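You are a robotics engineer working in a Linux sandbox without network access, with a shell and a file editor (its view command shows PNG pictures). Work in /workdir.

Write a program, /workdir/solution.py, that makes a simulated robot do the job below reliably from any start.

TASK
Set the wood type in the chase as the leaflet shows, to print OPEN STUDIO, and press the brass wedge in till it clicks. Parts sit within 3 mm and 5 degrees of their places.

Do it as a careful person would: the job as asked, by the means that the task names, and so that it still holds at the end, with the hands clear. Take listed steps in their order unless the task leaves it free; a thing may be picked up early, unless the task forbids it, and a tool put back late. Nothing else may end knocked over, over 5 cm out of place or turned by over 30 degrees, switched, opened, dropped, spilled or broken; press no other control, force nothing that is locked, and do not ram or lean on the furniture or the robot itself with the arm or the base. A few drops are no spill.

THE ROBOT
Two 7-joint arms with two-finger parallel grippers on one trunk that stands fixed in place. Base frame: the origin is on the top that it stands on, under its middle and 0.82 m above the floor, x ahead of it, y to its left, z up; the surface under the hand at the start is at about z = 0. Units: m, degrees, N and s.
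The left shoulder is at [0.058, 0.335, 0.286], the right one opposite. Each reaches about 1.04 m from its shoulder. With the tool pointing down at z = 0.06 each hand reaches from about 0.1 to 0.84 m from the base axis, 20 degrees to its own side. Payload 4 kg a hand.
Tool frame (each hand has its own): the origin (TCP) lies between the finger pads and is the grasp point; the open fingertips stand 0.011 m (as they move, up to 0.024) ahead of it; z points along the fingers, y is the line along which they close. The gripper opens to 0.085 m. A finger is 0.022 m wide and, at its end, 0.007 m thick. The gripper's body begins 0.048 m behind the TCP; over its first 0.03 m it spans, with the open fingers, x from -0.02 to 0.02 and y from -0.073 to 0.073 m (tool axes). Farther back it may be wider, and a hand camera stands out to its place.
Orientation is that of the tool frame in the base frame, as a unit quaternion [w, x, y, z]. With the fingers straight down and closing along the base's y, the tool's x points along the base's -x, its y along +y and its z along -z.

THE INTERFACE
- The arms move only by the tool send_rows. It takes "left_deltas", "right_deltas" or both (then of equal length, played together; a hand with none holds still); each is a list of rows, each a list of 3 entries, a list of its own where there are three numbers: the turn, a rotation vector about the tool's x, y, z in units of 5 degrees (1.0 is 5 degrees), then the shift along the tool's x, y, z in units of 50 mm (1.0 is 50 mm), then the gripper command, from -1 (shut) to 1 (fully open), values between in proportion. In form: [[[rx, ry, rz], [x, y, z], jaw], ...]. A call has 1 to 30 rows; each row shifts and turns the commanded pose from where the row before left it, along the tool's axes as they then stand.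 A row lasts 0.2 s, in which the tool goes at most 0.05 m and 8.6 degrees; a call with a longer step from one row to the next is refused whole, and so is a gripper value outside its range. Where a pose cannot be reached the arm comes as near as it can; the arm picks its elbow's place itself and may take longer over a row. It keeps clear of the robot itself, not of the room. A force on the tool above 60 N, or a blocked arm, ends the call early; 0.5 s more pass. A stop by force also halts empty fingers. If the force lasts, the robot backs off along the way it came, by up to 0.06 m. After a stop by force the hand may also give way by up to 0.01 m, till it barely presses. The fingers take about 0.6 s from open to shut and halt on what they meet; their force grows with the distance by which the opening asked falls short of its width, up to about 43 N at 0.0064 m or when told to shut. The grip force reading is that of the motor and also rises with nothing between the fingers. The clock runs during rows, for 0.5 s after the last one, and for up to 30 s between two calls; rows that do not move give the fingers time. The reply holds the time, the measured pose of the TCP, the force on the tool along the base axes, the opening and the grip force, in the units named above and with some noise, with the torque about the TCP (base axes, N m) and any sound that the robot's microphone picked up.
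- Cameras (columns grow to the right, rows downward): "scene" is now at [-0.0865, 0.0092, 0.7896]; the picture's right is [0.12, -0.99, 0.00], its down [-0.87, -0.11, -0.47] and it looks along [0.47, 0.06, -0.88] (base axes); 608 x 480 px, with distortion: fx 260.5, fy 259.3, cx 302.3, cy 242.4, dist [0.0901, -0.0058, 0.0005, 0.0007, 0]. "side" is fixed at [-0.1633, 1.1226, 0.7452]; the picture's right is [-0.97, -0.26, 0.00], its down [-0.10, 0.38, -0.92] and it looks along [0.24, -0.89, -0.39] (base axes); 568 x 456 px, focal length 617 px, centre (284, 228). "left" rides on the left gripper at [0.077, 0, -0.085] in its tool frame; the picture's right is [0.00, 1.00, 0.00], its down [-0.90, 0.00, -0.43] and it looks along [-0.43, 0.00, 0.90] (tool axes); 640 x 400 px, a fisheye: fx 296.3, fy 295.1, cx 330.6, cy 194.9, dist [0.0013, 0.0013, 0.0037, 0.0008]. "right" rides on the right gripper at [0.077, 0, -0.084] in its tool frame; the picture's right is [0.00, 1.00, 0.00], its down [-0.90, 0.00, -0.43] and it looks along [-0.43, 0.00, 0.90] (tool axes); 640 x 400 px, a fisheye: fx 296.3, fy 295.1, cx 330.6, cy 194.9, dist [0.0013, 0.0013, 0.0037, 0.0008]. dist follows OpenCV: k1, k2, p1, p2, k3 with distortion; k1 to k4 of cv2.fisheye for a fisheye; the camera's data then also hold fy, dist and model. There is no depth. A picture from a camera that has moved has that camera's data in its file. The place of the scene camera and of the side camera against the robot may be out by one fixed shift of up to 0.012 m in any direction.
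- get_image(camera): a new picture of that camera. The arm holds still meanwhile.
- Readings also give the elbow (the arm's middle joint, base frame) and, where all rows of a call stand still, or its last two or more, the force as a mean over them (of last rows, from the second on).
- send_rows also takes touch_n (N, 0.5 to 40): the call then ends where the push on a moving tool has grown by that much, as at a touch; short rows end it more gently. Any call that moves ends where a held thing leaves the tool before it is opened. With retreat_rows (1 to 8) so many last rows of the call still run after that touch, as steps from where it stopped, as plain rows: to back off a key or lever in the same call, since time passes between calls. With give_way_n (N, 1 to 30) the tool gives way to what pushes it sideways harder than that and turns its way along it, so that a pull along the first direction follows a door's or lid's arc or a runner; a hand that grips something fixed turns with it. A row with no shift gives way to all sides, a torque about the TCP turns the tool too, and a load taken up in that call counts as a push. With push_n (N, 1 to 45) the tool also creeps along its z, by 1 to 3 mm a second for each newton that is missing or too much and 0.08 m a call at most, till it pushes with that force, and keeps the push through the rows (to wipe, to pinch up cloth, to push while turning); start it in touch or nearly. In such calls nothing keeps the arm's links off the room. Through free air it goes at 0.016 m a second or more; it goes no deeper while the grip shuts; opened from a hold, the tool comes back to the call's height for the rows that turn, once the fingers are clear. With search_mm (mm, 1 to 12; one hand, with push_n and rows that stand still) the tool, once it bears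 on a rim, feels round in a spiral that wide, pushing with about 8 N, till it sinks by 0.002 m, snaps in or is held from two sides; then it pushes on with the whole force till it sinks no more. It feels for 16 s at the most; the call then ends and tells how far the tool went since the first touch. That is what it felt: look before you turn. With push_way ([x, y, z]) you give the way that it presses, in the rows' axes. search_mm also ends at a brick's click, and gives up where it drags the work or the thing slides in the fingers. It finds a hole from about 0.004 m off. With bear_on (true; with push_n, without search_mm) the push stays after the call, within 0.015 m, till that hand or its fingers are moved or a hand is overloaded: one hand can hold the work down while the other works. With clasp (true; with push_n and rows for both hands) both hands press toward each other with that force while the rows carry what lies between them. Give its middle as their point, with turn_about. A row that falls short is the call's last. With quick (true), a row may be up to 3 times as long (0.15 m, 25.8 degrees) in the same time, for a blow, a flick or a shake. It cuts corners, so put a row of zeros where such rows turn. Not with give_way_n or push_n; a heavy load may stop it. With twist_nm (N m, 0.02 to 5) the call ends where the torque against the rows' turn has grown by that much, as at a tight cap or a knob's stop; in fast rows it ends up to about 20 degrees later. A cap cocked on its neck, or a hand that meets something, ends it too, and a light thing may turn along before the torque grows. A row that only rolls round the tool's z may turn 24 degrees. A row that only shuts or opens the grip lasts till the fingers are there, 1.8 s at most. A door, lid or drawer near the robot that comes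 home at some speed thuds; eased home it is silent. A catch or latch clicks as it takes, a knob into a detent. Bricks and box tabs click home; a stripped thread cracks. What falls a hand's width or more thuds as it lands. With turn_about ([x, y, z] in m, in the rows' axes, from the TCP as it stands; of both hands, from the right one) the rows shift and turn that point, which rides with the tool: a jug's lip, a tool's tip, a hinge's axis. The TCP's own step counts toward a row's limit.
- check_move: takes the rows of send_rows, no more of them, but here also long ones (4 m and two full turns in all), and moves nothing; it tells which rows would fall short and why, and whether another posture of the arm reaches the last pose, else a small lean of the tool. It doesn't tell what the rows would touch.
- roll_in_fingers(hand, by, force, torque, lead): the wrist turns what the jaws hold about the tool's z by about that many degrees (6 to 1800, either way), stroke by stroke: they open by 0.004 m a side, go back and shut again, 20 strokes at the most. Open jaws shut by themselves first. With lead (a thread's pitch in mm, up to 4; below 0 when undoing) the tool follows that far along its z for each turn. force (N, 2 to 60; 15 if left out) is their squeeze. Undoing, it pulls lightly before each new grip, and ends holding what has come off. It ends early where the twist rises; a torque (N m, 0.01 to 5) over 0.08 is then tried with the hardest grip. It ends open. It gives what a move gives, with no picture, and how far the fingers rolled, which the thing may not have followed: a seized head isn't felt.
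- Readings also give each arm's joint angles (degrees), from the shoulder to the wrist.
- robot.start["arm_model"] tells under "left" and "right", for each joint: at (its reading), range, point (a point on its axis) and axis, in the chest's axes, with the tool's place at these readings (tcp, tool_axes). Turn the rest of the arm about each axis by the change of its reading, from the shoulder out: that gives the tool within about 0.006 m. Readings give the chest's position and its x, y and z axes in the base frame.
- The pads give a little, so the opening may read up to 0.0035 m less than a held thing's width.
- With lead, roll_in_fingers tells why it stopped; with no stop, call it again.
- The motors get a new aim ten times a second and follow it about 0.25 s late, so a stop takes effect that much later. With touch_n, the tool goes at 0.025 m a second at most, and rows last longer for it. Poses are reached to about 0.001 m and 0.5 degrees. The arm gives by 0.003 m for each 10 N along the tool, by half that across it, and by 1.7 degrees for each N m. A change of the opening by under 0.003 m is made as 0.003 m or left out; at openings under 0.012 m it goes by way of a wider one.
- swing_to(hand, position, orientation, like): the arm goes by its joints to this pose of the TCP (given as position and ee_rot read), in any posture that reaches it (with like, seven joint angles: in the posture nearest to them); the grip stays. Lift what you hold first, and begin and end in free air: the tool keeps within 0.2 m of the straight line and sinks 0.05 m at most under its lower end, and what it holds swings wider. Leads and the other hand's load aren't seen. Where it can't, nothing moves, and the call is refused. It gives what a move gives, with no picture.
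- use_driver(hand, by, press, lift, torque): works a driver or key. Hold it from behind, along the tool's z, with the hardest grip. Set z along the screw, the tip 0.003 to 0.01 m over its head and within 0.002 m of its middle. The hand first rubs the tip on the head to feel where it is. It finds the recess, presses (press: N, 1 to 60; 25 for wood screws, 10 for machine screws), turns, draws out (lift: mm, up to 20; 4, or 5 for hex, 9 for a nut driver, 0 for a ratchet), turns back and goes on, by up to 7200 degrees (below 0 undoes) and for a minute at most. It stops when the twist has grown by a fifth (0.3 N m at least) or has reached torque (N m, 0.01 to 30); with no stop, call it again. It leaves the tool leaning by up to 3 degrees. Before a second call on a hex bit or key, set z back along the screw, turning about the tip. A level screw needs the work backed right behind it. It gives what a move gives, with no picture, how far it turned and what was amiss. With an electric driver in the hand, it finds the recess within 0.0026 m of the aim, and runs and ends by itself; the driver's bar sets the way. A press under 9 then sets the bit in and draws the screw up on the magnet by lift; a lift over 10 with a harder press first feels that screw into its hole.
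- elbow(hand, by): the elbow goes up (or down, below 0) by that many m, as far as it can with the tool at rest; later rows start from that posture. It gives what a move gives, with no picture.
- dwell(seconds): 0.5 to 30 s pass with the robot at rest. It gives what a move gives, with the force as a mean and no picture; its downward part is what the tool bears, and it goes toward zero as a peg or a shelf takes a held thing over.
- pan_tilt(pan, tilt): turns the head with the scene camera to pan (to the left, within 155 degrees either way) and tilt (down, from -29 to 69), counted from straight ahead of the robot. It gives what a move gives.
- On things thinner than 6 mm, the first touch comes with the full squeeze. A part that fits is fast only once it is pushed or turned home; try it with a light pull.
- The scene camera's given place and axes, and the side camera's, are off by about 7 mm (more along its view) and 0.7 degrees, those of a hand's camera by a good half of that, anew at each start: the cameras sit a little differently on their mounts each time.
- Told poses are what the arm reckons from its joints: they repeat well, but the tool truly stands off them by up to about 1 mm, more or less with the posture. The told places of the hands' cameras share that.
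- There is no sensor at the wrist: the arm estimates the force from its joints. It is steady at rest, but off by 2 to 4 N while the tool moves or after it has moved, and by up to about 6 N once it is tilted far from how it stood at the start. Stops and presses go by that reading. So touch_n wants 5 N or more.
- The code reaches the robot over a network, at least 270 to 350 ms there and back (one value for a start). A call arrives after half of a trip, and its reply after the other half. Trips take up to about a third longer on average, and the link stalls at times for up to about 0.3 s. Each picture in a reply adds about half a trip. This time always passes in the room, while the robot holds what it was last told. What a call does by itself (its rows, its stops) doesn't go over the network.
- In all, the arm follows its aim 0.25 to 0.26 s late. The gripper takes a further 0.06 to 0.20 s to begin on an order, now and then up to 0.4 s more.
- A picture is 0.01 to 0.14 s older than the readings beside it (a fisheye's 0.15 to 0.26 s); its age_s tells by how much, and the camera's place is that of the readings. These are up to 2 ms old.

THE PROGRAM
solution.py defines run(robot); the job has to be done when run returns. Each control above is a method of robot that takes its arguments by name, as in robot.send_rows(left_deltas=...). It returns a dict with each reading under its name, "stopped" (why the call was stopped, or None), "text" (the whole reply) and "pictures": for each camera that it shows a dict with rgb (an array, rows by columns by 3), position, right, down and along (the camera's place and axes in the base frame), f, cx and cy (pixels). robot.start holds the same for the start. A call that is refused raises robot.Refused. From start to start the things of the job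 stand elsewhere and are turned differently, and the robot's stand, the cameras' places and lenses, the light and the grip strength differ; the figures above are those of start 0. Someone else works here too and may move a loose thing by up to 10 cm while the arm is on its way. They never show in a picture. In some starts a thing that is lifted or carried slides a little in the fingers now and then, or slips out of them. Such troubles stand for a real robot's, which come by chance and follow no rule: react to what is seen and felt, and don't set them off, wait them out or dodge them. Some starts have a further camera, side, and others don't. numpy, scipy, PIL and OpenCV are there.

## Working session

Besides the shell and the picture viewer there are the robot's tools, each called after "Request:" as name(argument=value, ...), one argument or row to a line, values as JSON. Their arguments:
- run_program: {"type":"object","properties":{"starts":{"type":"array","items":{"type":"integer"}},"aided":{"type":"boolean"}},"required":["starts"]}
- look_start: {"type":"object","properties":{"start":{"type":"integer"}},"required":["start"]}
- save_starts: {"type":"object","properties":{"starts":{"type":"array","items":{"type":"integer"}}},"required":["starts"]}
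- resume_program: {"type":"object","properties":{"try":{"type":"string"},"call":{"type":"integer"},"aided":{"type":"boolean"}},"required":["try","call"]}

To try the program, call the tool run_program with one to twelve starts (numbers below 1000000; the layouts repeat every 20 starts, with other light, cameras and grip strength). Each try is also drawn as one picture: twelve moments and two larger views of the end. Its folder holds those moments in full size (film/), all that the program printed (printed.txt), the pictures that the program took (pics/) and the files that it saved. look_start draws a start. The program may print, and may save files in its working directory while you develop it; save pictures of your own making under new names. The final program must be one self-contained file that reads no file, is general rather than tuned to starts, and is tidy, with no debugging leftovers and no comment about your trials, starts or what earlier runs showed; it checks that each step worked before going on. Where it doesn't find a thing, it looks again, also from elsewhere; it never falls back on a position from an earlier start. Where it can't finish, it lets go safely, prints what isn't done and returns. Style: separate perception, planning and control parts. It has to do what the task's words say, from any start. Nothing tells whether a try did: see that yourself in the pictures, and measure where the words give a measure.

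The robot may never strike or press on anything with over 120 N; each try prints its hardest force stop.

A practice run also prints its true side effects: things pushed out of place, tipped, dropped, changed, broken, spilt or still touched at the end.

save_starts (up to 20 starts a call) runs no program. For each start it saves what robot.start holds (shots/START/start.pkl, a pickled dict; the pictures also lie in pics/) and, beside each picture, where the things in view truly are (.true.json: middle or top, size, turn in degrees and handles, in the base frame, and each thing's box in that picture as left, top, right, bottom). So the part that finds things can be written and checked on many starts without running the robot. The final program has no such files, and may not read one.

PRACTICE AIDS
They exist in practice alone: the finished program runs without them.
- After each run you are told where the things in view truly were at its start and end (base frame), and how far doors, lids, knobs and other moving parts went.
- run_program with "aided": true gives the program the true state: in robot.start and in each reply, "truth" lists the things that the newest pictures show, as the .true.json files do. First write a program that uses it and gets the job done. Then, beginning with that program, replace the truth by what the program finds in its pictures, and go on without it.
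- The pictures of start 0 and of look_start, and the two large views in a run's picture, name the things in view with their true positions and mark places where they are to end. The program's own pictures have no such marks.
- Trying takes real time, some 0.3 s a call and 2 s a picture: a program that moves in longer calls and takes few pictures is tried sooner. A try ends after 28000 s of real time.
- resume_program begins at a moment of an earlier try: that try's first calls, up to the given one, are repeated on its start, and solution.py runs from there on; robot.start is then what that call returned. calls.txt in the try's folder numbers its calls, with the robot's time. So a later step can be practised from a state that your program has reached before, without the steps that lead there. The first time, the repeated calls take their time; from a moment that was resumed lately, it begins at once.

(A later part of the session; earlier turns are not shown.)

```bash
cd /workdir/dev; cat p0_head.py p1_shapes.py p2_vision.py
```

```text
"""Set wood type in a chase to print OPEN STUDIO and lock it with the brass wedge.

Lengths are in metres and angles in radians unless a name says otherwise.  A pose is a 4 x 4
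matrix.  Every part has its own frame: origin in the middle of its foot, x along the line of
type (to the right), y toward the head of the letters, z up.
"""
import itertools
from dataclasses import dataclass

import cv2
import numpy as np
from scipy.spatial import ConvexHull
from scipy.spatial.transform import Rotation

MM = 1e-3
DEG = np.pi / 180


# ======================================================================================
# Geometry
# ======================================================================================

def pose(position=(0, 0, 0), rotation=None):
    matrix = np.eye(4)
    matrix[:3, 3] = position
    if rotation is not None:
        matrix[:3, :3] = rotation
    return matrix


def shift(x=0.0, y=0.0, z=0.0):
    return pose((x, y, z))


def turn(x=0.0, y=0.0, z=0.0):
    return pose(rotation=Rotation.from_rotvec([x, y, z]).as_matrix())


def nudge(step):
    """The pose of a shift and a rotation vector, given as six numbers."""
    return shift(*step[:3]) @ turn(*step[3:])


def step_between(start, end):
    """The six numbers that lead from one pose to another, in the axes of the first."""
    change = inverse(start) @ end
    return np.r_[change[:3, 3], Rotation.from_matrix(change[:3, :3]).as_rotvec()]


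def inverse(matrix):
    return pose(-matrix[:3, :3].T @ matrix[:3, 3], matrix[:3, :3].T)


def transform(matrix, points):
    return np.asarray(points, float) @ matrix[:3, :3].T + matrix[:3, 3]


def heading(matrix):
    return np.arctan2(matrix[1, 0], matrix[0, 0])


def tilt(matrix):
    return np.arccos(np.clip(matrix[2, 2], -1, 1))


def level(matrix, height):
    """The same place and heading, standing upright at the given height."""
    return shift(*matrix[:2, 3], height) @ turn(z=heading(matrix))


def unit(vectors):
    return vectors / np.maximum(np.linalg.norm(vectors, axis=-1, keepdims=True), 1e-12)


def rectangle(width, depth, x=0.0, y=0.0):
    return np.array([[-1, -1], [1, -1], [1, 1], [-1, 1]]) * [width / 2, depth / 2] + [x, y]


# ======================================================================================
# The things of the job: solid models, and the layout that the leaflet shows
# ======================================================================================

HIDDEN, BOARD, WOOD, INK, IRON, STEEL, RED, BROWN, BRASS = range(9)
LOG_COLOUR = np.log([[100, 100, 100], [150, 95, 55], [175, 113, 48], [65, 47, 39], [80, 61, 51],
                     [185, 139, 98], [215, 45, 25], [160, 68, 28], [195, 122, 32]])
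HUES = {BRASS: [-0.3, 1.2, -0.75], BROWN: [1, -1, 0]}       # these stand out by their hue alone

BOARD_SIZE = np.array([780, 220]) * MM       # the chase starts in its middle
BOARD_TOP = 26 * MM
BED = 4 * MM                    # the bed of the chase and the top of its walls, over its foot
WALL_TOP = 15 * MM
INSIDE = np.array([166, 118]) * MM
FINGER_WIDTH = 22 * MM
FINGER_THICKNESS = 7 * MM

STROKE = 5.5
GLYPHS = {  # middle lines of the strokes in mm, mirrored as they are seen on the blocks
    "O": [[(5.6, 15.2), (10.2, 10.4), (10.2, -10.4), (5.6, -15.2), (-5.6, -15.2),
           (-10.2, -10.4), (-10.2, 10.4), (-5.6, 15.2), (5.6, 15.2)]],
    "P": [[(10.2, -18), (10.2, 15.2), (-5.6, 15.2), (-10.2, 10.4), (-10.2, 2.7), (-5.6, -2.3),
           (10.2, -2.3)]],
    "E": [[(-12.9, 15.2), (10.2, 15.2), (10.2, -15.2), (-12.9, -15.2)], [(-8.9, 0), (10.2, 0)]],
    "N": [[(-10.2, 18), (-10.2, -18)], [(10.2, 18), (10.2, -18)], [(-10.2, -16), (10.2, 16)]],
    "S": [[(-12, 8.4), (-5.6, 15.2), (5.6, 15.2), (10.2, 10.4), (10.2, 4.6), (5.7, 0.8),
           (-5.7, -0.8), (-10.2, -4.6), (-10.2, -10.4), (-5.6, -15.2), (5.6, -15.2), (12, -8.4)]],
    "T": [[(-12.9, 15.2), (12.9, 15.2)], [(0, 15.2), (0, -18)]],
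    "U": [[(-10.2, 18), (-10.2, -10.4), (-5.6, -15.2), (5.6, -15.2), (10.2, -10.4), (10.2, 18)]],
    "D": [[(10.2, 15.2), (10.2, -15.2), (-5.6, -15.2), (-10.2, -10.4), (-10.2, 10.4),
           (-5.6, 15.2), (10.2, 15.2)]],
    "I": [[(0, 18), (0, -18)]],
    "L": [[(10.2, 18), (10.2, -15.2), (-12.9, -15.2)]],
    "R": [[(10.2, -18), (10.2, 15.2), (-5.6, 15.2), (-10.2, 10.4), (-10.2, 4.2), (-5.6, -0.8),
           (10.2, -0.8)], [(-0.9, -0.8), (-11.1, -17.5)]],
}


class Solid:
    """A convex solid of one material, lofted through outlines given as (corners, height) in mm."""

    def __init__(self, material, *outlines):
        self.material = material
        rings = [np.c_[corners, np.full(len(corners), height)] * MM for corners, height in outlines]
        self.corners = np.concatenate(rings)
        self.planes = np.unique(np.round(ConvexHull(self.corners).equations, 7), axis=0)
        self.edges = [edge for ring in rings for edge in zip(ring, np.roll(ring, -1, axis=0))]
        self.edges += [edge for low, high in zip(rings, rings[1:]) for edge in zip(low, high)]

    def depth(self, origin, rays):
        """How far each ray runs till it enters the solid; infinity where it misses."""
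        slope = rays @ self.planes[:, :3].T
        gap = -(self.planes[:, :3] @ origin + self.planes[:, 3])
        cut = gap / np.where(np.abs(slope) < 1e-12, 1e-12, slope)
        enter = np.where(slope <= -1e-12, cut, 0).max(axis=1)
        leave = np.where(slope > -1e-12, cut, np.inf).min(axis=1)
        return np.where(enter < leave, enter, np.inf)


def prism(material, corners, low, high):
    return Solid(material, (corners, low), (corners, high))


class Shape:
    """A thing made of solids, with points along its edges for matching it to pictures.

    key is the material that marks it out against the material ground; size is that of its
    body without any relief, and symmetric tells that a half turn leaves it the same.
    """

    def __init__(self, name, solids, size, key, ground, symmetric=False, spacing=1.5):
        self.name, self.solids, self.key, self.ground = name, solids, key, ground
        self.size, self.symmetric = np.array(size) * MM, symmetric
        corners = np.concatenate([solid.corners for solid in solids])
        self.height = corners[:, 2].max()
        self.middle = (corners.min(axis=0) + corners.max(axis=0)) / 2
        self.radius = np.linalg.norm(corners - self.middle, axis=1).max()
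        points, tangents = [], []
        for start, end in (edge for solid in solids for edge in solid.edges):
            count = int(np.linalg.norm(end - start) / (spacing * MM)) - 1
            for share in np.arange(1, count + 1) / (count + 1) if count > 0 else ():
                points.append(start + share * (end - start))
                tangents.append(unit(end - start))
        self.points, self.tangents = np.array(points), np.array(tangents)


def stroke_outlines(line):
    """The four corners of each straight piece of a stroke, mitred where pieces meet."""
    line = np.array(line, float)
    normals = unit(np.diff(line, axis=0)) @ [[0, 1], [-1, 0]]
    closed = np.allclose(line[0], line[-1])
    before = np.vstack([normals[-1 if closed else 0], normals])
    after = np.vstack([normals, normals[0 if closed else -1]])
    mitre = (before + after) / (1 + (before * after).sum(axis=1, keepdims=True)) * STROKE / 2
    left, right = line + mitre, line - mitre
    return [np.array([left[i], left[i + 1], right[i + 1], right[i]]) for i in range(len(normals))]


def letter_shape(letter):
    width = 14 if letter == "I" else 30
    solids = [prism(WOOD, rectangle(width, 40), 0, 20)]
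    solids += [prism(INK, corners, 20, 23) for line in GLYPHS[letter]
               for corners in stroke_outlines(line)]
    return Shape(letter, solids, (width, 40, 20), INK, WOOD, symmetric=letter in "OISN")


def chase_shape():
    solids = [prism(STEEL, rectangle(226, 178), 0, 4), prism(RED, rectangle(50, 8, 0, 67), 14.5, 15.1)]
    for width, depth, x, y in ((198, 16, 0, 67), (198, 16, 0, -67), (16, 150, 91, 0), (16, 150, -91, 0)):
        foot = rectangle(width, depth, x, y)
        solids.append(Solid(IRON, (foot, 4), (foot, 13.5), (rectangle(width - 3, depth - 3, x, y), 15)))
    return Shape("chase", solids, (226, 178, 15), IRON, STEEL, spacing=3)


def spacing_shape(name, width, depth):
    body = rectangle(width, depth)
    solids = [Solid(BROWN, (rectangle(width - 2, depth - 2), 0), (body, 1.5), (body, 19))]
    return Shape(name, solids, (width, depth, 19), BROWN, BOARD, symmetric=True)


def wedge_shape():
    body = rectangle(164, 20)
    solids = [Solid(BRASS, (rectangle(160, 15), 0), (body, 6), (body, 12.5)),
              prism(BRASS, rectangle(60, 8), 12.5, 22.5)]
    return Shape("wedge", solids, (164, 20, 12.5), BRASS, BOARD, symmetric=True, spacing=2)


def gripper_shape(opening):
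    """The fingers and their links in the tool frame, a little oversize: what they hide."""
    half, tip = opening / MM / 2, fingertip(opening) / MM
    solids = [prism(HIDDEN, rectangle(42, 156), -130, tip - 62)]
    for side in (-1, 1):
        for width, thickness, back in ((24, 9, -1), (28, 18, 17), (42, 50, 36)):
            corners = rectangle(width, thickness, 0, side * (half - 1 + thickness / 2))
            solids.append(prism(HIDDEN, corners, tip - 62, tip - back))
    return Shape("gripper", solids, (42, 156, 0), HIDDEN, HIDDEN, spacing=1000)


def fingertip(opening):
    """How far the fingertips stand ahead of the tool's origin; they swing on links."""
    link = 57.15 * MM
    return 24.4 * MM - link + np.sqrt(link ** 2 - (opening / 2 - 6 * MM) ** 2)


LETTERS = [letter_shape(letter) for letter in GLYPHS]
CHASE = chase_shape()
SPACER = spacing_shape("spacer", 44, 40)
STRIP = spacing_shape("strip", 165, 16)
WEDGE = wedge_shape()
SHAPES = {shape.name: shape for shape in LETTERS + [SPACER, STRIP, WEDGE]}
KINDS = (LETTERS, [SPACER], [STRIP], [WEDGE])       # shapes that are searched for together

# The leaflet's lines, from the red mark toward the robot; each is set from right to left.
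LINES = (("O", "P", "E", "N", "spacer"), ("strip",), ("S", "T", "U", "D", "I", "O"), ("wedge",))


# ======================================================================================
# Perception: pictures, edge matching and template search
# ======================================================================================

@dataclass(eq=False)
class Body:
    shape: Shape
    pose: np.ndarray

    @property
    def middle(self):
        return transform(self.pose, self.shape.middle)


def cast(origin, rays, bodies):
    """The depth and the material that each ray meets first."""
    depth, material = np.full(len(rays), np.inf), np.full(len(rays), BOARD)
    for body in bodies:
        toward = body.middle - origin
        near = np.flatnonzero(toward @ toward - (rays @ toward) ** 2 < body.shape.radius ** 2)
        if len(near) == 0:
            continue
        start, local = transform(inverse(body.pose), origin), rays[near] @ body.pose[:3, :3]
        for solid in body.shape.solids:
            entry = solid.depth(start, local)
            first = entry < depth[near]
            depth[near[first]], material[near[first]] = entry[first], solid.material
    return depth, material


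def contrast_weights(inner, outer):
    """Weights of the log colours that tell one material from another, hue before brightness."""
    change = LOG_COLOUR[outer] - LOG_COLOUR[inner]
    weights = change - 0.7 * change.mean(axis=-1, keepdims=True)
    for material, hue in HUES.items():
        weights = np.where((np.equal(inner, material) | np.equal(outer, material))[..., None], hue, weights)
    scale = (weights * change).sum(axis=-1, keepdims=True)
    return weights * scale / np.maximum(scale ** 2, 1e-4)


class View:
    """One picture with its camera model and whatever of the robot hides a part of it."""

    def __init__(self, picture, mount=None, tool=None, opening=None):
        self.lens = picture
        self.rgb = np.asarray(picture["rgb"], np.float32)
        axes = np.stack([picture["right"], picture["down"], picture["along"]], axis=1)
        self.told = pose(picture["position"], Rotation.from_matrix(axes).as_matrix())
        self.pose = self.told if mount is None else self.told @ mount
        self.tool = tool
        self.screens = [] if tool is None else [Body(gripper_shape(opening), tool)]

    @property
    def eye(self):
        return self.pose[:3, 3]

    def project(self, points, camera=None):
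        camera, lens = self.pose if camera is None else camera, self.lens
        x, y, z = np.moveaxis((points - camera[:3, 3]) @ camera[:3, :3], -1, 0)
        if lens.get("model") == "fisheye":
            radius = np.hypot(x, y) + 1e-12
            angle = np.arctan2(radius, z)
            scale = angle * np.polyval([*lens["dist"][::-1], 1], angle ** 2) / radius
            x, y = x * scale, y * scale
        else:
            k1, k2, p1, p2, k3 = lens.get("dist", np.zeros(5))
            x, y = x / np.maximum(z, 1e-3), y / np.maximum(z, 1e-3)
            r2 = np.minimum(x * x + y * y, 4)
            scale = np.polyval([k3, k2, k1, 1], r2)
            x, y = (x * scale + 2 * p1 * x * y + p2 * (r2 + 2 * x * x),
                    y * scale + 2 * p2 * x * y + p1 * (r2 + 2 * y * y))
        return np.stack([lens["cx"] + lens["f"] * x, lens["cy"] + lens.get("fy", lens["f"]) * y], -1)

    def covers(self, pixels, margin=4):
        rows, columns = self.rgb.shape[:2]
        inside = ((pixels >= margin) & (pixels < [columns - margin, rows - margin])).all(axis=-1)
        if self.lens.get("model") == "fisheye":
            off_axis = np.linalg.norm(pixels - [self.lens["cx"], self.lens["cy"]], axis=-1)
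            inside &= off_axis < 1.05 * self.lens["f"]
        return inside

    def colours(self, pixels):
        """The colours at an array of rows by columns of picture positions."""
        pixels = pixels.astype(np.float32)
        return cv2.remap(self.rgb, pixels[..., 0], pixels[..., 1], cv2.INTER_LINEAR,
                         borderMode=cv2.BORDER_REPLICATE)

    def sees(self, points):
        """Which points lie in the picture, clear of the fingers."""
        rays = unit(points - self.eye)
        return self.covers(self.project(points)) & np.isinf(cast(self.eye, rays, self.screens)[0])


@dataclass
class Edges:
    """Edge points of a body (in its frame) and where a picture shows them, across the edge."""
    view: View
    points: np.ndarray
    pixels: np.ndarray
    normals: np.ndarray
    expected: int

    def misfit(self, body_pose, camera=None):
        shown = self.view.project(transform(body_pose, self.points), camera)
        return ((shown - self.pixels) * self.normals).sum(axis=1)


def match_edges(view, body, others, reach):
    """Find, within reach pixels, the body's edges at which two materials should meet."""
    local = body.shape.points
    points, tangents = transform(body.pose, local), body.shape.tangents @ body.pose[:3, :3].T
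    rays, distance = unit(points - view.eye), np.linalg.norm(points - view.eye, axis=1)
    across = unit(np.cross(rays, tangents))
    pixels = view.project(points)
    bodies = [body, *others, *view.screens]

    def meets(chosen, offset):
        return cast(view.eye, unit(rays[chosen] + across[chosen] * offset / view.lens["f"]), bodies)

    chosen = np.flatnonzero(view.covers(pixels))
    (depth_in, inner), (depth_out, outer) = meets(chosen, -0.1), meets(chosen, 0.1)
    usable = ((inner != outer) & (np.minimum(inner, outer) > HIDDEN)
              & ~(np.isin(inner, (WOOD, BOARD)) & np.isin(outer, (WOOD, BOARD)))
              & (np.abs(np.minimum(depth_in, depth_out) - distance[chosen]) < 0.7 * MM))
    chosen, inner, outer = chosen[usable], inner[usable], outer[usable]
    clean = (meets(chosen, -1.8)[1] == inner) & (meets(chosen, 1.8)[1] == outer)
    chosen, weights = chosen[clean], contrast_weights(inner[clean], outer[clean])
    if len(chosen) == 0:
        return Edges(view, np.zeros((0, 3)), np.zeros((0, 2)), np.zeros((0, 2)), 0)

    points, pixels = points[chosen], pixels[chosen]
    along = unit(view.project(points + tangents[chosen] * MM) - pixels)
    normals = along @ [[0, 1], [-1, 0]]
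    normals *= np.sign(((view.project(points + across[chosen] * MM) - pixels) * normals).sum(axis=1))[:, None]
    steps = np.arange(-reach - 3, reach + 3.1, 0.5)
    line = pixels[:, None] + steps[:, None] * normals[:, None]
    offset, found = locate_step(sum(view.colours(line + side * along[:, None]) for side in (-1, 0, 1)) / 3 + 4,
                                steps, weights, reach)
    return Edges(view, local[chosen][found], (pixels + normals * offset[:, None])[found],
                 normals[found], len(chosen))


def locate_step(profiles, steps, weights, reach):
    """Where each colour profile changes in the way that its weights ask for, and whether it does.

    A picture's hue is softer than its brightness, so the weights only pick the edge; its place
    is then taken from the change of colour that is really there.
    """
    rows = np.arange(len(profiles))
    change, steps = profiles[:, 4:] - profiles[:, :-4], steps[2:-2]
    response = (change / profiles.mean(axis=1, keepdims=True) * weights[:, None]).sum(axis=2)
    rough = np.argmax(np.where(np.abs(steps) <= reach, response * np.exp(-0.4 * (steps / reach) ** 2), -1), axis=1)
    jump = change[rows, rough - 2] + change[rows, rough + 2]
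    sharp = (change * jump[:, None]).sum(axis=2)
    peak = np.argmax(np.where(np.abs(steps - steps[rough, None]) <= 1.5, sharp, -np.inf), axis=1)
    before, top, after = (sharp[rows, peak + side] for side in (-1, 0, 1))
    fraction = np.clip(0.25 * (before - after) / np.minimum(before - 2 * top + after, -1e-6), -0.5, 0.5)
    return steps[peak] + fraction, response[rows, rough] > 0.12


def robust_solve(misfit, values, spread, scale):
    """Gauss-Newton steps on misfit (pixels), outliers weighted down, values held to 0 +- spread."""
    for _ in range(4):
        errors = misfit(values)
        slopes = np.stack([misfit(values + step) - errors for step in np.eye(len(values)) * 1e-5], 1) / 1e-5
        weighted = slopes.T / (1 + (errors / scale) ** 2) ** 2 / (4 * scale) ** 2
        values = values - np.linalg.solve(weighted @ slopes + np.diag(spread ** -2.0),
                                          weighted @ errors + values / spread ** 2)
    return values


def freedom(x, y, z, roll, pitch, yaw):
    """How far a pose may be off in its own axes, given in mm and degrees."""
    return np.maximum([x * MM, y * MM, z * MM, roll * DEG, pitch * DEG, yaw * DEG], 1e-6)


STANDING = freedom(8, 8, 0.4, 0, 0, 12)


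def fit_body(views, body, others, spread=STANDING, reach=8):
    """Fit a body to pictures; gives the fitted body and the share of its edges that agree."""
    values = np.zeros(6)
    for window in [size for size in (16, 8, 4) if size <= reach] + [2, 2]:
        fitted = Body(body.shape, body.pose @ nudge(values))
        matches = [match_edges(view, fitted, others, window) for view in views]
        if sum(len(edges.points) for edges in matches) < 20:
            return body, 0.0

        def misfit(trial):
            return np.concatenate([edges.misfit(body.pose @ nudge(trial)) for edges in matches])

        values = robust_solve(misfit, values, spread, window / 2.5)
    tolerance = max(0.8, 0.45 * MM * views[0].lens["f"] / np.linalg.norm(body.middle - views[0].eye))
    support = (np.abs(misfit(values)) < tolerance).sum() / sum(edges.expected for edges in matches)
    return Body(body.shape, body.pose @ nudge(values)), support


def fit_mount(views, chase, others):
    """How a hand camera sits on its mount, from pictures of the chase taken from several sides."""
    values = np.zeros(12)
    spread = np.r_[freedom(5, 5, 5, 0.6, 0.6, 0.6), freedom(15, 15, 0.3, 0.1, 0.1, 5)]
    for window in (16, 8, 4, 2, 2):
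        fitted = Body(CHASE, chase.pose @ nudge(values[6:]))
        for view in views:
            view.pose = view.told @ nudge(values[:6])
        matches = [match_edges(view, fitted, others, window) for view in views]

        def misfit(trial):
            mount, place = nudge(trial[:6]), chase.pose @ nudge(trial[6:])
            return np.concatenate([edges.misfit(place, edges.view.told @ mount) for edges in matches])

        values = robust_solve(misfit, values, spread, window / 2.5)
    support = (np.abs(misfit(values)) < 1.0).sum() / max(sum(edges.expected for edges in matches), 1)
    return nudge(values[:6]), Body(CHASE, chase.pose @ nudge(values[6:])), support


def grid(width, depth, cell):
    """Points of a flat grid about the origin, rows along y and columns along x."""
    x, y = ((np.arange(count) - (count - 1) / 2) * cell for count in
            (2 * round(width / cell / 2) + 1, 2 * round(depth / cell / 2) + 1))
    return np.stack([*np.meshgrid(x, y), np.zeros((len(y), len(x)))], axis=-1)


def key_contrast(view, shape, points):
    """How much more the picture looks like the shape's key material than its ground, at points."""
    weights = contrast_weights(shape.ground, shape.key)
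    return (np.log(view.colours(view.project(points)) + 4) @ weights).astype(np.float32)


def likeness(view, body):
    """How well the picture of a block's top agrees with the letter that it should bear, up to 1."""
    cell = 0.5 * MM
    points = transform(body.pose, grid(*body.shape.size[:2], cell) + [0, 0, body.shape.height - MM])
    flat = points.reshape(-1, 3)
    material = cast(view.eye, unit(flat - view.eye), [body, *view.screens])[1].reshape(points.shape[:2])
    blur = np.linalg.norm(body.middle - view.eye) / view.lens["f"] / cell
    expected = cv2.GaussianBlur((material == INK).astype(np.float32), (0, 0), blur)
    usable = np.isin(material, (INK, WOOD)) & view.covers(view.project(points))
    usable = cv2.erode(usable.astype(np.uint8), np.ones((3, 3))) > 0
    if usable.mean() < 0.4:
        return 0.0
    return np.corrcoef(expected[usable], key_contrast(view, body.shape, points)[usable])[0, 1]


def template(shape, cell):
    """The key material of a shape as seen from straight above; round a letter it is half dark."""
    border = {IRON: 0, INK: 6 * MM}.get(shape.key, 16 * MM)
    points = grid(shape.size[0] + border, shape.size[1] + border, cell / 3)
    above = np.array([0, 0, 10.0])
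    material = cast(above, unit(points.reshape(-1, 3) - above), [Body(shape, np.eye(4))])[1]
    mask = (material == shape.key) + 0.7 * ((material == BOARD) & (shape.key == INK))
    mask = cv2.GaussianBlur(mask.reshape(points.shape[:2]).astype(np.float32), (0, 0), 2.0)
    return mask[(len(mask) // 2) % 3::3, (mask.shape[1] // 2) % 3::3]


def search(view, shapes, centre, radius, base, threshold):
    """Rough poses, best first, of upright shapes of one kind that stand at the height base."""
    kind = shapes[0]
    cell = 3 * MM if kind is CHASE else 1.5 * MM if kind.key == INK else 2 * MM
    height = base + (kind.height / 2 if kind.key in (BROWN, BRASS) else kind.height - MM)
    side = 2 * (radius + kind.radius + 10 * MM)
    points = grid(side, side, cell) + [centre[0], centre[1], height]
    picture = key_contrast(view, kind, points)
    clear = view.sees(points.reshape(-1, 3)).reshape(picture.shape)
    if not clear.any():
        return []
    picture[~clear] = np.median(picture[clear])
    middle = len(picture) // 2
    templates = [template(shape, cell) for shape in shapes]
    hits = []
    for yaw in np.arange(0, 360, 10 if kind.radius < 40 * MM else 4):
        spin = cv2.getRotationMatrix2D((middle, middle), float(yaw), 1)
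        turned = cv2.warpAffine(picture, spin, picture.shape, borderMode=cv2.BORDER_REPLICATE)
        for shape, pattern in zip(shapes, templates):
            if shape.symmetric and yaw >= 180:
                continue
            score = cv2.matchTemplate(turned, pattern, cv2.TM_CCOEFF_NORMED)
            peaks = (score > threshold) & (score == cv2.dilate(score, np.ones((9, 9))))
            for row, column in zip(*np.nonzero(peaks)):
                window = turned[row:row + pattern.shape[0], column:column + pattern.shape[1]]
                x, y = (np.array([column, row]) - (np.array(score.shape[::-1]) - 1) / 2) * cell
                if np.hypot(x, y) < radius and window.std() > 0.3 * pattern.std():
                    place = shift(centre[0], centre[1], base) @ turn(z=yaw * DEG) @ shift(x, y)
                    hits.append((score[row, column], Body(shape, place)))
    return sorted(hits, key=lambda hit: -hit[0])
```

```bash
cd /workdir/dev; cat p3_world.py p4_plan.py
```

```text
# ======================================================================================
# Perception: what stands where
# ======================================================================================

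def family(shape):
    """The shapes that a given one has to be told apart from."""
    return LETTERS if shape.key == INK else [shape]


def outline(body, margin=0.0):
    """The corners of a body's footprint on the bench."""
    width, depth = body.shape.size[:2] + 2 * margin
    return transform(body.pose, np.c_[rectangle(width, depth), np.zeros(4)])[:, :2]


def overlap(first, second):
    """Whether two convex outlines overlap."""
    for corners in (first, second):
        axes = (np.roll(corners, -1, axis=0) - corners) @ [[0, 1], [-1, 0]]
        a, b = first @ axes.T, second @ axes.T
        if ((a.max(axis=0) < b.min(axis=0)) | (b.max(axis=0) < a.min(axis=0))).any():
            return False
    return True


class World:
    """The chase and the loose parts, as they were last seen."""

    def __init__(self):
        self.chase = None
        self.board = None
        self.parts = []

    def bodies(self, without=()):
        return [body for body in [self.chase, *self.parts] if body and body not in without]

    def in_chase(self, body_pose):
        """A pose in the frame of the chase's bed."""
        return inverse(self.chase.pose @ shift(z=BED)) @ body_pose

    def on_bed(self, bed_pose):
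        return self.chase.pose @ shift(z=BED) @ bed_pose

    def holds(self, point):
        return (np.abs(self.in_chase(shift(*point))[:2, 3]) < INSIDE / 2).all()

    def on_board(self, point):
        return (np.abs(transform(inverse(self.board), point)[:2]) < BOARD_SIZE / 2 - 3 * MM).all()

    def floor(self, point):
        """The height at which a part stands at a place."""
        return self.chase.pose[2, 3] + BED if self.holds(point) else BOARD_TOP

    def has_room(self, body):
        """Whether a body could stand where it seems to: on the board, and not in a wall of the chase."""
        corners = transform(self.in_chase(body.pose), np.c_[rectangle(*body.shape.size[:2]), np.zeros(4)])[:, :2]
        if self.holds(body.middle):
            return (np.abs(corners) < INSIDE / 2 + 3 * MM).all()
        return self.on_board(body.middle) and not overlap(corners, rectangle(*INSIDE + 24 * MM))

    def contents(self):
        return [part for part in self.parts if self.holds(part.middle)]

    def move_chase(self, new_pose):
        """Put the chase, and what stands in it, at a new pose."""
        if self.chase is not None:
            for part in self.contents():
                part.pose = new_pose @ inverse(self.chase.pose) @ part.pose
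            self.chase.pose = new_pose
        else:
            self.chase = Body(CHASE, new_pose)

    def track_chase(self, view, hidden_by=()):
        """Refit the chase to a near view; tells whether it is about where it was."""
        start = Body(CHASE, level(self.chase.pose, BOARD_TOP))
        fitted, support = fit_body([view], start, [*self.contents(), *hidden_by], freedom(4, 4, 1, 0.2, 0.2, 3))
        DEBUG("chase", fitted, support, view)
        if support > 0.45:
            self.move_chase(fitted.pose)
        return support > 0.45

    def refit(self, view, parts):
        """Follow small shifts of parts; gives those that the picture bears out.

        Spacing wood is lower than the type, so when it is hemmed in it shows by its colour alone.
        """
        seen = []
        for part in parts:
            if view.sees(transform(part.pose, part.shape.points)).mean() > 0.6:
                start = Body(part.shape, level(part.pose, self.floor(part.middle)))
                fitted, support = fit_body([view], start, self.bodies(without=[part]),
                                           freedom(3, 3, 0.7, 0.3, 0.3, 4))
                DEBUG("refit", fitted, support, view, self.in_chase(fitted.pose))
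                if support > 0.5:
                    part.pose = fitted.pose
                if support > 0.5 or (part.shape.key == BROWN and is_red(view, part)):
                    seen.append(part)
        return seen

    def find_chase(self, view, centre, radius):
        """Search a picture for the chase; tells whether it was found."""
        hits = search(view, [CHASE], centre, radius, BOARD_TOP, 0.4)
        for _, hit in [hit for hit in hits if red_mark_shows(view, hit[1])][:1]:
            self.move_chase(hit.pose)
            return True
        return False

    def scan(self, view, shapes, centre, radius, guesses=()):
        """Search a picture round a place for parts of one kind, and take them into the model."""
        hits = search(view, shapes, centre, radius, self.floor(centre), 0.5)
        for _, hit in hits:
            sight = hit.middle - view.eye
            hit.pose = shift(*sight / sight[2] * (self.floor(hit.middle) - hit.pose[2, 3])) @ hit.pose
        found = []
        for body in self.verified(view, guesses, [hit for hit in hits if self.on_board(hit[1].middle)]):
            if not any(overlap(outline(body, -2 * MM), outline(other)) for other in found):
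                found.append(body)
        return [self.register(body) for body in found]

    def verified(self, view, guesses, hits):
        """The guesses and hits that the picture bears out, fitted, the most convincing first."""
        tried, rated = [], []
        for score, hit in [(None, guess) for guess in guesses] + hits:
            rivals = [(best, other) for best, other in tried if np.linalg.norm(other.middle - hit.middle) < 9 * MM]
            if score and (len(tried) >= 70 or any(
                    score < best - 0.15 or (other.shape is hit.shape and other.pose[:3, 0] @ hit.pose[:3, 0] > 0.9)
                    for best, other in rivals)):
                continue
            if score:
                tried.append((score, hit))
            others = [body for body in self.bodies()
                      if body is self.chase or not overlap(outline(hit, -4 * MM), outline(body))]
            fitted, support = fit_body([view], hit, others, freedom(4, 4, 1.5, 0.5, 0.5, 6))
            rating = conviction(view, fitted, support, score) if self.has_room(fitted) else 0.0
            DEBUG("hit", fitted, support, view, score, rating)
            if rating > 0:
                rated.append((rating, fitted))
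        return [body for _, body in sorted(rated, key=lambda pair: -pair[0])]

    def register(self, body):
        """Take a fresh sighting into the model, in place of what it shows to be out of date."""
        if body.shape.symmetric and self.in_chase(body.pose)[0, 0] < 0:
            body.pose = body.pose @ turn(z=np.pi)
        covered = [part for part in self.parts if overlap(outline(body, -4 * MM), outline(part))]
        same = [part for part in covered if part.shape is body.shape][:1]
        self.parts = [part for part in self.parts if part not in covered or part in same]
        if same:
            same[0].pose = body.pose
            return same[0]
        self.parts.append(body)
        return body

    def forget(self, part):
        self.parts = [other for other in self.parts if other is not part]


def conviction(view, body, support, score):
    """How sure a fitted body is to be real, or 0; score is that of its search, None if it was expected.

    Brass mirrors its surroundings, so fewer of its edges show.  Gloss can wash a letter out,
    so an expected one is given the benefit of the doubt.  A narrow block explains less.
    """
    needed = 0.35 if body.shape is WEDGE and (score is None or score > 0.8) else 0.5
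    if (support < needed or view.sees(transform(body.pose, body.shape.points)).mean() < 0.6
            or is_red(view, body) != (body.shape.key == BROWN)):
        return 0.0
    benefit = 0.0 if score else 0.08
    if body.shape.key != INK:
        return support + benefit
    similar = likeness(view, body)
    if similar < (0.6 if score else 0.3) or (score and body.shape.name == "I" and not stroke_ends(view, body)):
        return 0.0
    return (similar + 0.5 * support + benefit) * (body.shape.size[0] / (30 * MM)) ** 0.2


def stroke_ends(view, body):
    """Whether a supposed I is a dark bar all along and no more, unlike an edge, a gap or a shadow."""
    points = np.array([[(x, y, 0) for x in (-5, 0, 5)] for y in (-27, -12, 0, 12, 27)]) * MM
    shade = key_contrast(view, body.shape, transform(body.pose, points + [0, 0, body.shape.height - 1.5 * MM]))
    darker = shade[:, 1] - np.maximum(shade[:, 0], shade[:, 2])
    return darker[1:4].min() > 0.08 and darker[[0, 4]].max() < 0.5 * darker[1:4].mean()


def is_red(view, body):
    """Whether the top of a part is clearly redder than what lies round it, as the spacing wood is."""
    width, depth, height = body.shape.size
    patches = grid(width - 6 * MM, depth - 6 * MM, 2 * MM), grid(width + 0.1, depth + 0.1, 5 * MM)
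    top, around = (np.median(np.log(view.colours(view.project(transform(body.pose, patch + [0, 0, height]))) + 4)
                             @ HUES[BROWN]) for patch in patches)
    return top - around > 0.25


def red_mark_shows(view, chase):
    """Whether the far wall of a supposed chase is redder than the near one."""
    strip = grid(36 * MM, 4 * MM, 2 * MM) + [0, 67 * MM, WALL_TOP]
    far, near = (np.log(view.colours(view.project(transform(chase.pose, strip * [1, side, 1]))) + 4)
                 @ contrast_weights(IRON, RED) for side in (1, -1))
    return far.mean() - near.mean() > 0.2


def fit_held(view, shape, grasp):
    """Where a held part sits now; gives the tool's pose in the part's frame.

    The grasp as it was made is the better guess unless the picture clearly shows a slide.
    """
    closing = np.abs(grasp[:3, 1]) > 0.7
    pads = shift(z=fingertip(shape.size[1]) - 10 * MM)
    gripped = view.tool @ inverse(grasp)
    fits = []
    for pitch, x, z in itertools.product((0, -12, 12, -25, 25), (0, -7, 7), (0, 6)):
        slide = pads @ shift(x * MM, 0, z * MM) @ turn(y=pitch * DEG) @ inverse(pads)
        spread = np.r_[np.where(closing, 0.7 * MM, 4 * MM), np.where(closing, 6 if fits else 1.5, 0.7) * DEG]
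        fits.append(fit_body([view], Body(shape, view.tool @ slide @ inverse(grasp)), [], spread, reach=16))
        DEBUG("held", *fits[-1], view, step_between(gripped, fits[-1][0].pose), len(fits) - 1)
        if fits[0][1] > 0.45:
            break
    fitted, support = max(fits, key=lambda fit: fit[1])
    if support < (0.45 if len(fits) == 1 else 0.8):
        return grasp
    change = step_between(gripped, fitted.pose)
    small = np.linalg.norm(change[:3]) < 2.5 * MM and np.linalg.norm(change[3:]) < 3 * DEG
    return inverse(gripped @ nudge(change / 2 if small else change)) @ view.tool


# ======================================================================================
# Planning: places in the chase, grasps, paths
# ======================================================================================

FINGERS_DOWN = turn(y=np.pi)
NATURAL_SPIN = {"right": 0.0, "left": np.pi}    # about a part's z: the camera toward the other arm
SIDE = {"right": -1, "left": 1}
# Postures as joint angles in degrees.  A lamp hangs over the left of the bench, so the left arm
# folds up beside it first and then works with its elbow swung outward.
POSTURES = {"right": [[-40, 10, 0, 100, 0, 70, 130]],
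            "left": [[-92, 12, -33, 117, 8, 53, 145], [-121, 47, -96, 116, 49, 77, 97]]}
PARKING = {"right": (0.3, -0.56, 0.25), "left": (0.2, 0.62, 0.2)}
ELBOW_OUT = np.array([60, 71, 84]) * DEG        # from upright: at least, at best and at most
TRAVEL_HEIGHT = 0.105       # of the tool's origin; what it holds then clears all the type
FULLY_OPEN = 85 * MM
STAND_OFF = 17 * MM         # room for a finger between a part and the line before it
WALL = WALL_TOP - BED
THICK_FINGER = 12.5 * MM


@dataclass
class Slot:
    """A place in the chase, on its bed; room is what stays free between it and the near wall."""
    shape: Shape
    x: float
    y: float
    room: float
    alone: bool
    last: bool
    part: Body = None
    done: bool = False

    def offset(self, bed_pose):
        """How far a part stands from here: to the right, ahead, up, and turned."""
        return step_between(shift(self.x, self.y), bed_pose)[[0, 1, 2, 5]]

    def in_line(self, x):
        """Whether an offset along the line is harmless: the next part closes up any gap."""
        return (self.shape.size[0] - INSIDE[0]) / 2 - self.x - 3 * MM < x < 3 * MM

    def within_push(self, bed_pose):
        """Whether a push away from the robot would bring a part home."""
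        x, y, z, yaw = self.offset(bed_pose)
        return (self.in_line(x) and -STAND_OFF - 12 * MM < y < 2.5 * MM and abs(z) < 3.5 * MM
                and abs(yaw) < 12 * DEG)

    def seats(self, bed_pose, tolerance):
        """Whether a part is home."""
        x, y, z, yaw = self.offset(bed_pose)
        return (self.in_line(x) and abs(y) < tolerance and abs(z) < 2.5 * MM
                and abs(yaw) * max(self.shape.size[:2]) / 2 < tolerance)


def lay_out():
    """The slots in the leaflet's order, each line tight against the right and the far wall."""
    slots, far = [], INSIDE[1] / 2
    for line in LINES:
        right = INSIDE[0] / 2
        for index, name in enumerate(line):
            width, depth = SHAPES[name].size[:2]
            alone = len(line) == 1
            slots.append(Slot(SHAPES[name], 0.0 if alone else right - width / 2, far - depth / 2,
                              far - depth + INSIDE[1] / 2, alone, index == len(line) - 1))
            right -= width
        far -= depth
    return slots


@dataclass
class Grasp:
    """The tool's pose in a part's frame, the part's width between the fingers, and their opening."""
    tool: np.ndarray
    width: float
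    clear_opening: float


def make_grasp(shape, spin, lean=0.0, tip=5 * MM, x=0.0, y=0.0, play=14 * MM):
    """A grasp from above, leaning about the closing line, with the fingers' lowest point at tip."""
    across_depth = abs(np.cos(spin)) > 0.5
    width = shape.size[1] if across_depth else 60 * MM if shape is WEDGE else shape.size[0]
    pivot = max(shape.size[2] - 6 * MM, tip)
    beyond = (pivot - tip - FINGER_WIDTH / 2 * abs(np.sin(lean))) / np.cos(lean)
    tool = (shift(x, y, pivot) @ turn(z=spin) @ FINGERS_DOWN @ turn(y=lean)
            @ shift(z=beyond - fingertip(width)))
    return Grasp(tool, width, width + play)


def setting_grasp(slot, hand):
    """The upright grasp with which a hand can stand a part in the chase."""
    if slot.shape is WEDGE:
        return make_grasp(WEDGE, -np.pi / 2, tip=WEDGE.size[2] + 1.5 * MM, y=-4 * MM)
    tip = 5 * MM if slot.room > STAND_OFF + 2 * THICK_FINGER else WALL + 0.8 * MM
    overhang = max(FINGER_WIDTH / 2 + 1.5 * MM - slot.shape.size[0] / 2, 0)
    return make_grasp(slot.shape, NATURAL_SPIN[hand], tip=tip, x=-overhang)


def moving_grasps(shape, hand):
    """Grasps for bringing a part to a better place, each with a cost; the plainest cost least."""
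    spins = (0, np.pi, np.pi / 2, -np.pi / 2) if shape.size[0] < 60 * MM else (0, np.pi)
    leans = (0, -10, 10, -20, 20, -30, -38)
    tips = (2.5,) if shape is WEDGE else (4, 11.8)
    for (rank, spin), lean, tip, aside, play in itertools.product(
            enumerate(spins), leans, tips, (0, -4, 4, -8, 8, -12, 12), (14, 5)):
        direction = np.abs([np.cos(spin), np.sin(spin)])
        if abs(aside) * MM < direction @ shape.size[:2] / 2 - 2 * MM:
            yield (abs(lean) + 6 * rank + tip + 2 * abs(aside) - 3 * play,
                   make_grasp(shape, NATURAL_SPIN[hand] + spin, lean * DEG, tip * MM,
                              *direction * aside * MM, play * MM))


def setting_path(slot, neighbour_edge):
    """Poses of a part on the bed: above its place, then the steps that stand it there.

    It comes down clear of the part before it and is slid up to that; the last one of a line
    is slid above the wall, which closes up the line, and is then let down into the gap.
    """
    y = slot.y - (slot.room / 2 + 0.3 * MM if slot.shape is WEDGE else STAND_OFF)
    if slot.alone:
        return [shift(0, y, 32 * MM), shift(0, y, WALL + 4 * MM), shift(0, y, -0.4 * MM)]
    start = min(slot.x, neighbour_edge - slot.shape.size[0] / 2) - 5 * MM
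    if slot.last or start - slot.shape.size[0] / 2 < -INSIDE[0] / 2 + 2 * MM:
        height = WALL + 2.5 * MM
        return [shift(start, y, 32 * MM), shift(start, y, height), shift(slot.x, y, height),
                shift(slot.x - MM, y, height), shift(slot.x - MM, y, -0.4 * MM)]
    return [shift(start, y, 32 * MM), shift(start, y, 1.5 * MM), shift(slot.x + MM, y, 1.5 * MM),
            shift(slot.x + 0.5 * MM, y, -0.4 * MM)]


PUSH_OPENING = 80 * MM


def pushing_pose(slot, hand, x, y):
    """The tool on the bed with the tip of its near finger's pad at x, y, the far finger held high."""
    height = 7 * MM if slot.room > STAND_OFF + 2 * THICK_FINGER else WALL + 3 * MM
    pitch = np.arcsin((28 * MM - height) / PUSH_OPENING)
    return (shift(x, y, height) @ turn(x=pitch) @ shift(0, PUSH_OPENING / 2, fingertip(PUSH_OPENING))
            @ turn(z=NATURAL_SPIN[hand]) @ FINGERS_DOWN)


def upright(hand, x, y, z, spin=0.0):
    """The tool pointing down at a place; unspun, it closes toward the robot."""
    return shift(x, y, z) @ turn(z=NATURAL_SPIN[hand] + spin - np.pi / 2) @ FINGERS_DOWN


def lifted(tool, height=TRAVEL_HEIGHT):
    return shift(z=max(height - tool[2, 3], 0)) @ tool


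def between(start, end, length, angle):
    """Poses on the straight way from start to end, in steps no longer than those given."""
    step = step_between(start, end)
    count = int(np.ceil(max(np.linalg.norm(step[:3]) / length, np.linalg.norm(step[3:]) / angle, 1e-9)))
    return [start @ nudge(step * (index + 1) / count) for index in range(count)]


class Reach:
    """Where an arm can put its wrist: in a shell round its shoulder."""

    def __init__(self, model, chest):
        joints = np.array(model["point"])
        upper, fore = np.linalg.norm(joints[3] - joints[1]), np.linalg.norm(joints[5] - joints[3])
        bend = model["range"][3][1] * DEG
        self.shoulder = joints[1] + chest
        self.hand_length = np.linalg.norm(joints[5] - model["tcp"])
        self.nearest = np.sqrt(upper ** 2 + fore ** 2 + 2 * upper * fore * np.cos(bend)) + 10 * MM
        self.farthest = upper + fore - 15 * MM

    def wrist(self, tool):
        return transform(tool, [0, 0, -self.hand_length]) - self.shoulder

    def allows(self, *tools):
        return all(self.nearest < np.linalg.norm(self.wrist(tool)) < self.farthest for tool in tools)

    def skirt(self, tool):
        """The pose, moved forward if its wrist would come too near the shoulder."""
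        x, y, z = self.wrist(tool)
        least = np.sqrt(max((self.nearest + 10 * MM) ** 2 - y * y - z * z, 0))
        return shift(x=max(least - x, 0) if least > 0 else 0) @ tool

    def route(self, start, goal):
        """A way up to the travelling height, across and down to the goal."""
        up, over = lifted(start), lifted(goal)
        across = [self.skirt(tool) for tool in between(up, over, 36 * MM, 8 * DEG)[:-1]]
        return between(start, up, 36 * MM, 8 * DEG) + across + [over] + between(over, goal, 36 * MM, 8 * DEG)


class Linkage:
    """The joints of an arm, for foreseeing where its elbow goes while the tool follows a way."""

    def __init__(self, model, chest, tool):
        self.points, self.axes = np.array(model["point"]) + chest, np.array(model["axis"])
        self.angles, self.tool = np.array(model["at"]) * DEG, tool

    def forward(self, angles):
        """The tool's pose, and a point and the axis of each joint."""
        link, points, axes = np.eye(4), [], []
        for point, axis, change in zip(self.points, self.axes, angles - self.angles):
            points.append(transform(link, point))
            axes.append(link[:3, :3] @ axis)
            link = link @ shift(*point) @ turn(*axis * change) @ shift(*-point)
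        return link @ self.tool, np.array(points), np.array(axes)

    def follow(self, angles, goal):
        """The joint angles after the least motion that takes the tool to a pose nearby."""
        for _ in range(3):
            tool, points, axes = self.forward(angles)
            error = step_between(tool, goal).reshape(2, 3) @ tool[:3, :3].T
            slopes = np.hstack([np.cross(axes, tool[:3, 3] - points), axes])
            angles = angles + slopes @ np.linalg.solve(slopes.T @ slopes + 1e-5 * np.eye(6), error.ravel())
        return angles

    def swivel(self, angles):
        """How far the elbow is swung to the left from upright, and the rise that takes it to its best."""
        shoulder, elbow, wrist = self.forward(angles)[1][1::2]
        axis = unit(wrist - shoulder)
        up = unit([0, 0, 1] - axis * axis[2])
        high, out = (elbow - shoulder) @ up, (elbow - shoulder) @ np.cross(up, axis)
        return np.arctan2(out, high), (np.hypot(out, high) * np.cos(ELBOW_OUT[1]) - high) * up[2]

    def steps_with_elbow_out(self, angles, way):
        """How many poses of a way can be followed before the elbow has to be swung out again."""
        for count, tool in enumerate(way):
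            angles = self.follow(angles, tool)
            if not ELBOW_OUT[0] < self.swivel(angles)[0] < ELBOW_OUT[2]:
                return max(count, 1)
        return len(way)


def fingers_fit(world, part, part_pose, grasp):
    """Whether the open fingers find room beside a part that stands at the given pose."""
    tool = part_pose @ grasp.tool
    tip = fingertip(grasp.width)
    near = [(corners, top) for corners, top in obstacles(world, part)
            if overlap(corners, rectangle(0.13, 0.13, *tool[:2, 3]))]
    for side, (thickness, back) in itertools.product((-1, 1), ((FINGER_THICKNESS + MM, 0), (THICK_FINGER, 12 * MM))):
        middle = side * (grasp.clear_opening + thickness) / 2
        corners = [[x, middle + y, z] for x, y in rectangle(FINGER_WIDTH + 3 * MM, thickness + 2 * MM)
                   for z in (tip - back, tip - back - 10 * MM)]
        finger = transform(tool, corners)
        footprint = finger[ConvexHull(finger[:, :2], qhull_options="QJ").vertices, :2]
        if any(finger[:, 2].min() < top + 0.3 * MM and overlap(footprint, other) for other, top in near):
            return False
    return True


def obstacles(world, part):
    """Footprint and top of everything but the given part."""
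    for other in world.parts:
        if other is not part:
            yield outline(other), other.pose[2, 3] + other.shape.height
    for solid in CHASE.solids:
        yield transform(world.chase.pose, solid.corners[:4])[:, :2], world.chase.pose[2, 3] + solid.corners[:, 2].max()


def free_spots(world, part):
    """Poses on the board, square to the chase, with room round them; those near the chase first."""
    half = part.shape.size[:2] / 2
    xs = np.arange(CHASE.size[0] / 2 + half[0] + 15 * MM, BOARD_SIZE[0] / 2 - half[0] - 10 * MM, 15 * MM)
    ys = np.linspace(-1, 1, 9) * (BOARD_SIZE[1] / 2 - half[1] - 15 * MM)
    taken = [corners for corners, _ in obstacles(world, part)]
    for x, y in sorted(itertools.product([*xs, *-xs], ys), key=lambda at: abs(at[0]) + 0.2 * abs(at[1])):
        spot = Body(part.shape, world.board @ shift(x, y))
        if not any(overlap(outline(spot, 10 * MM), corners) for corners in taken):
            yield spot.pose
```

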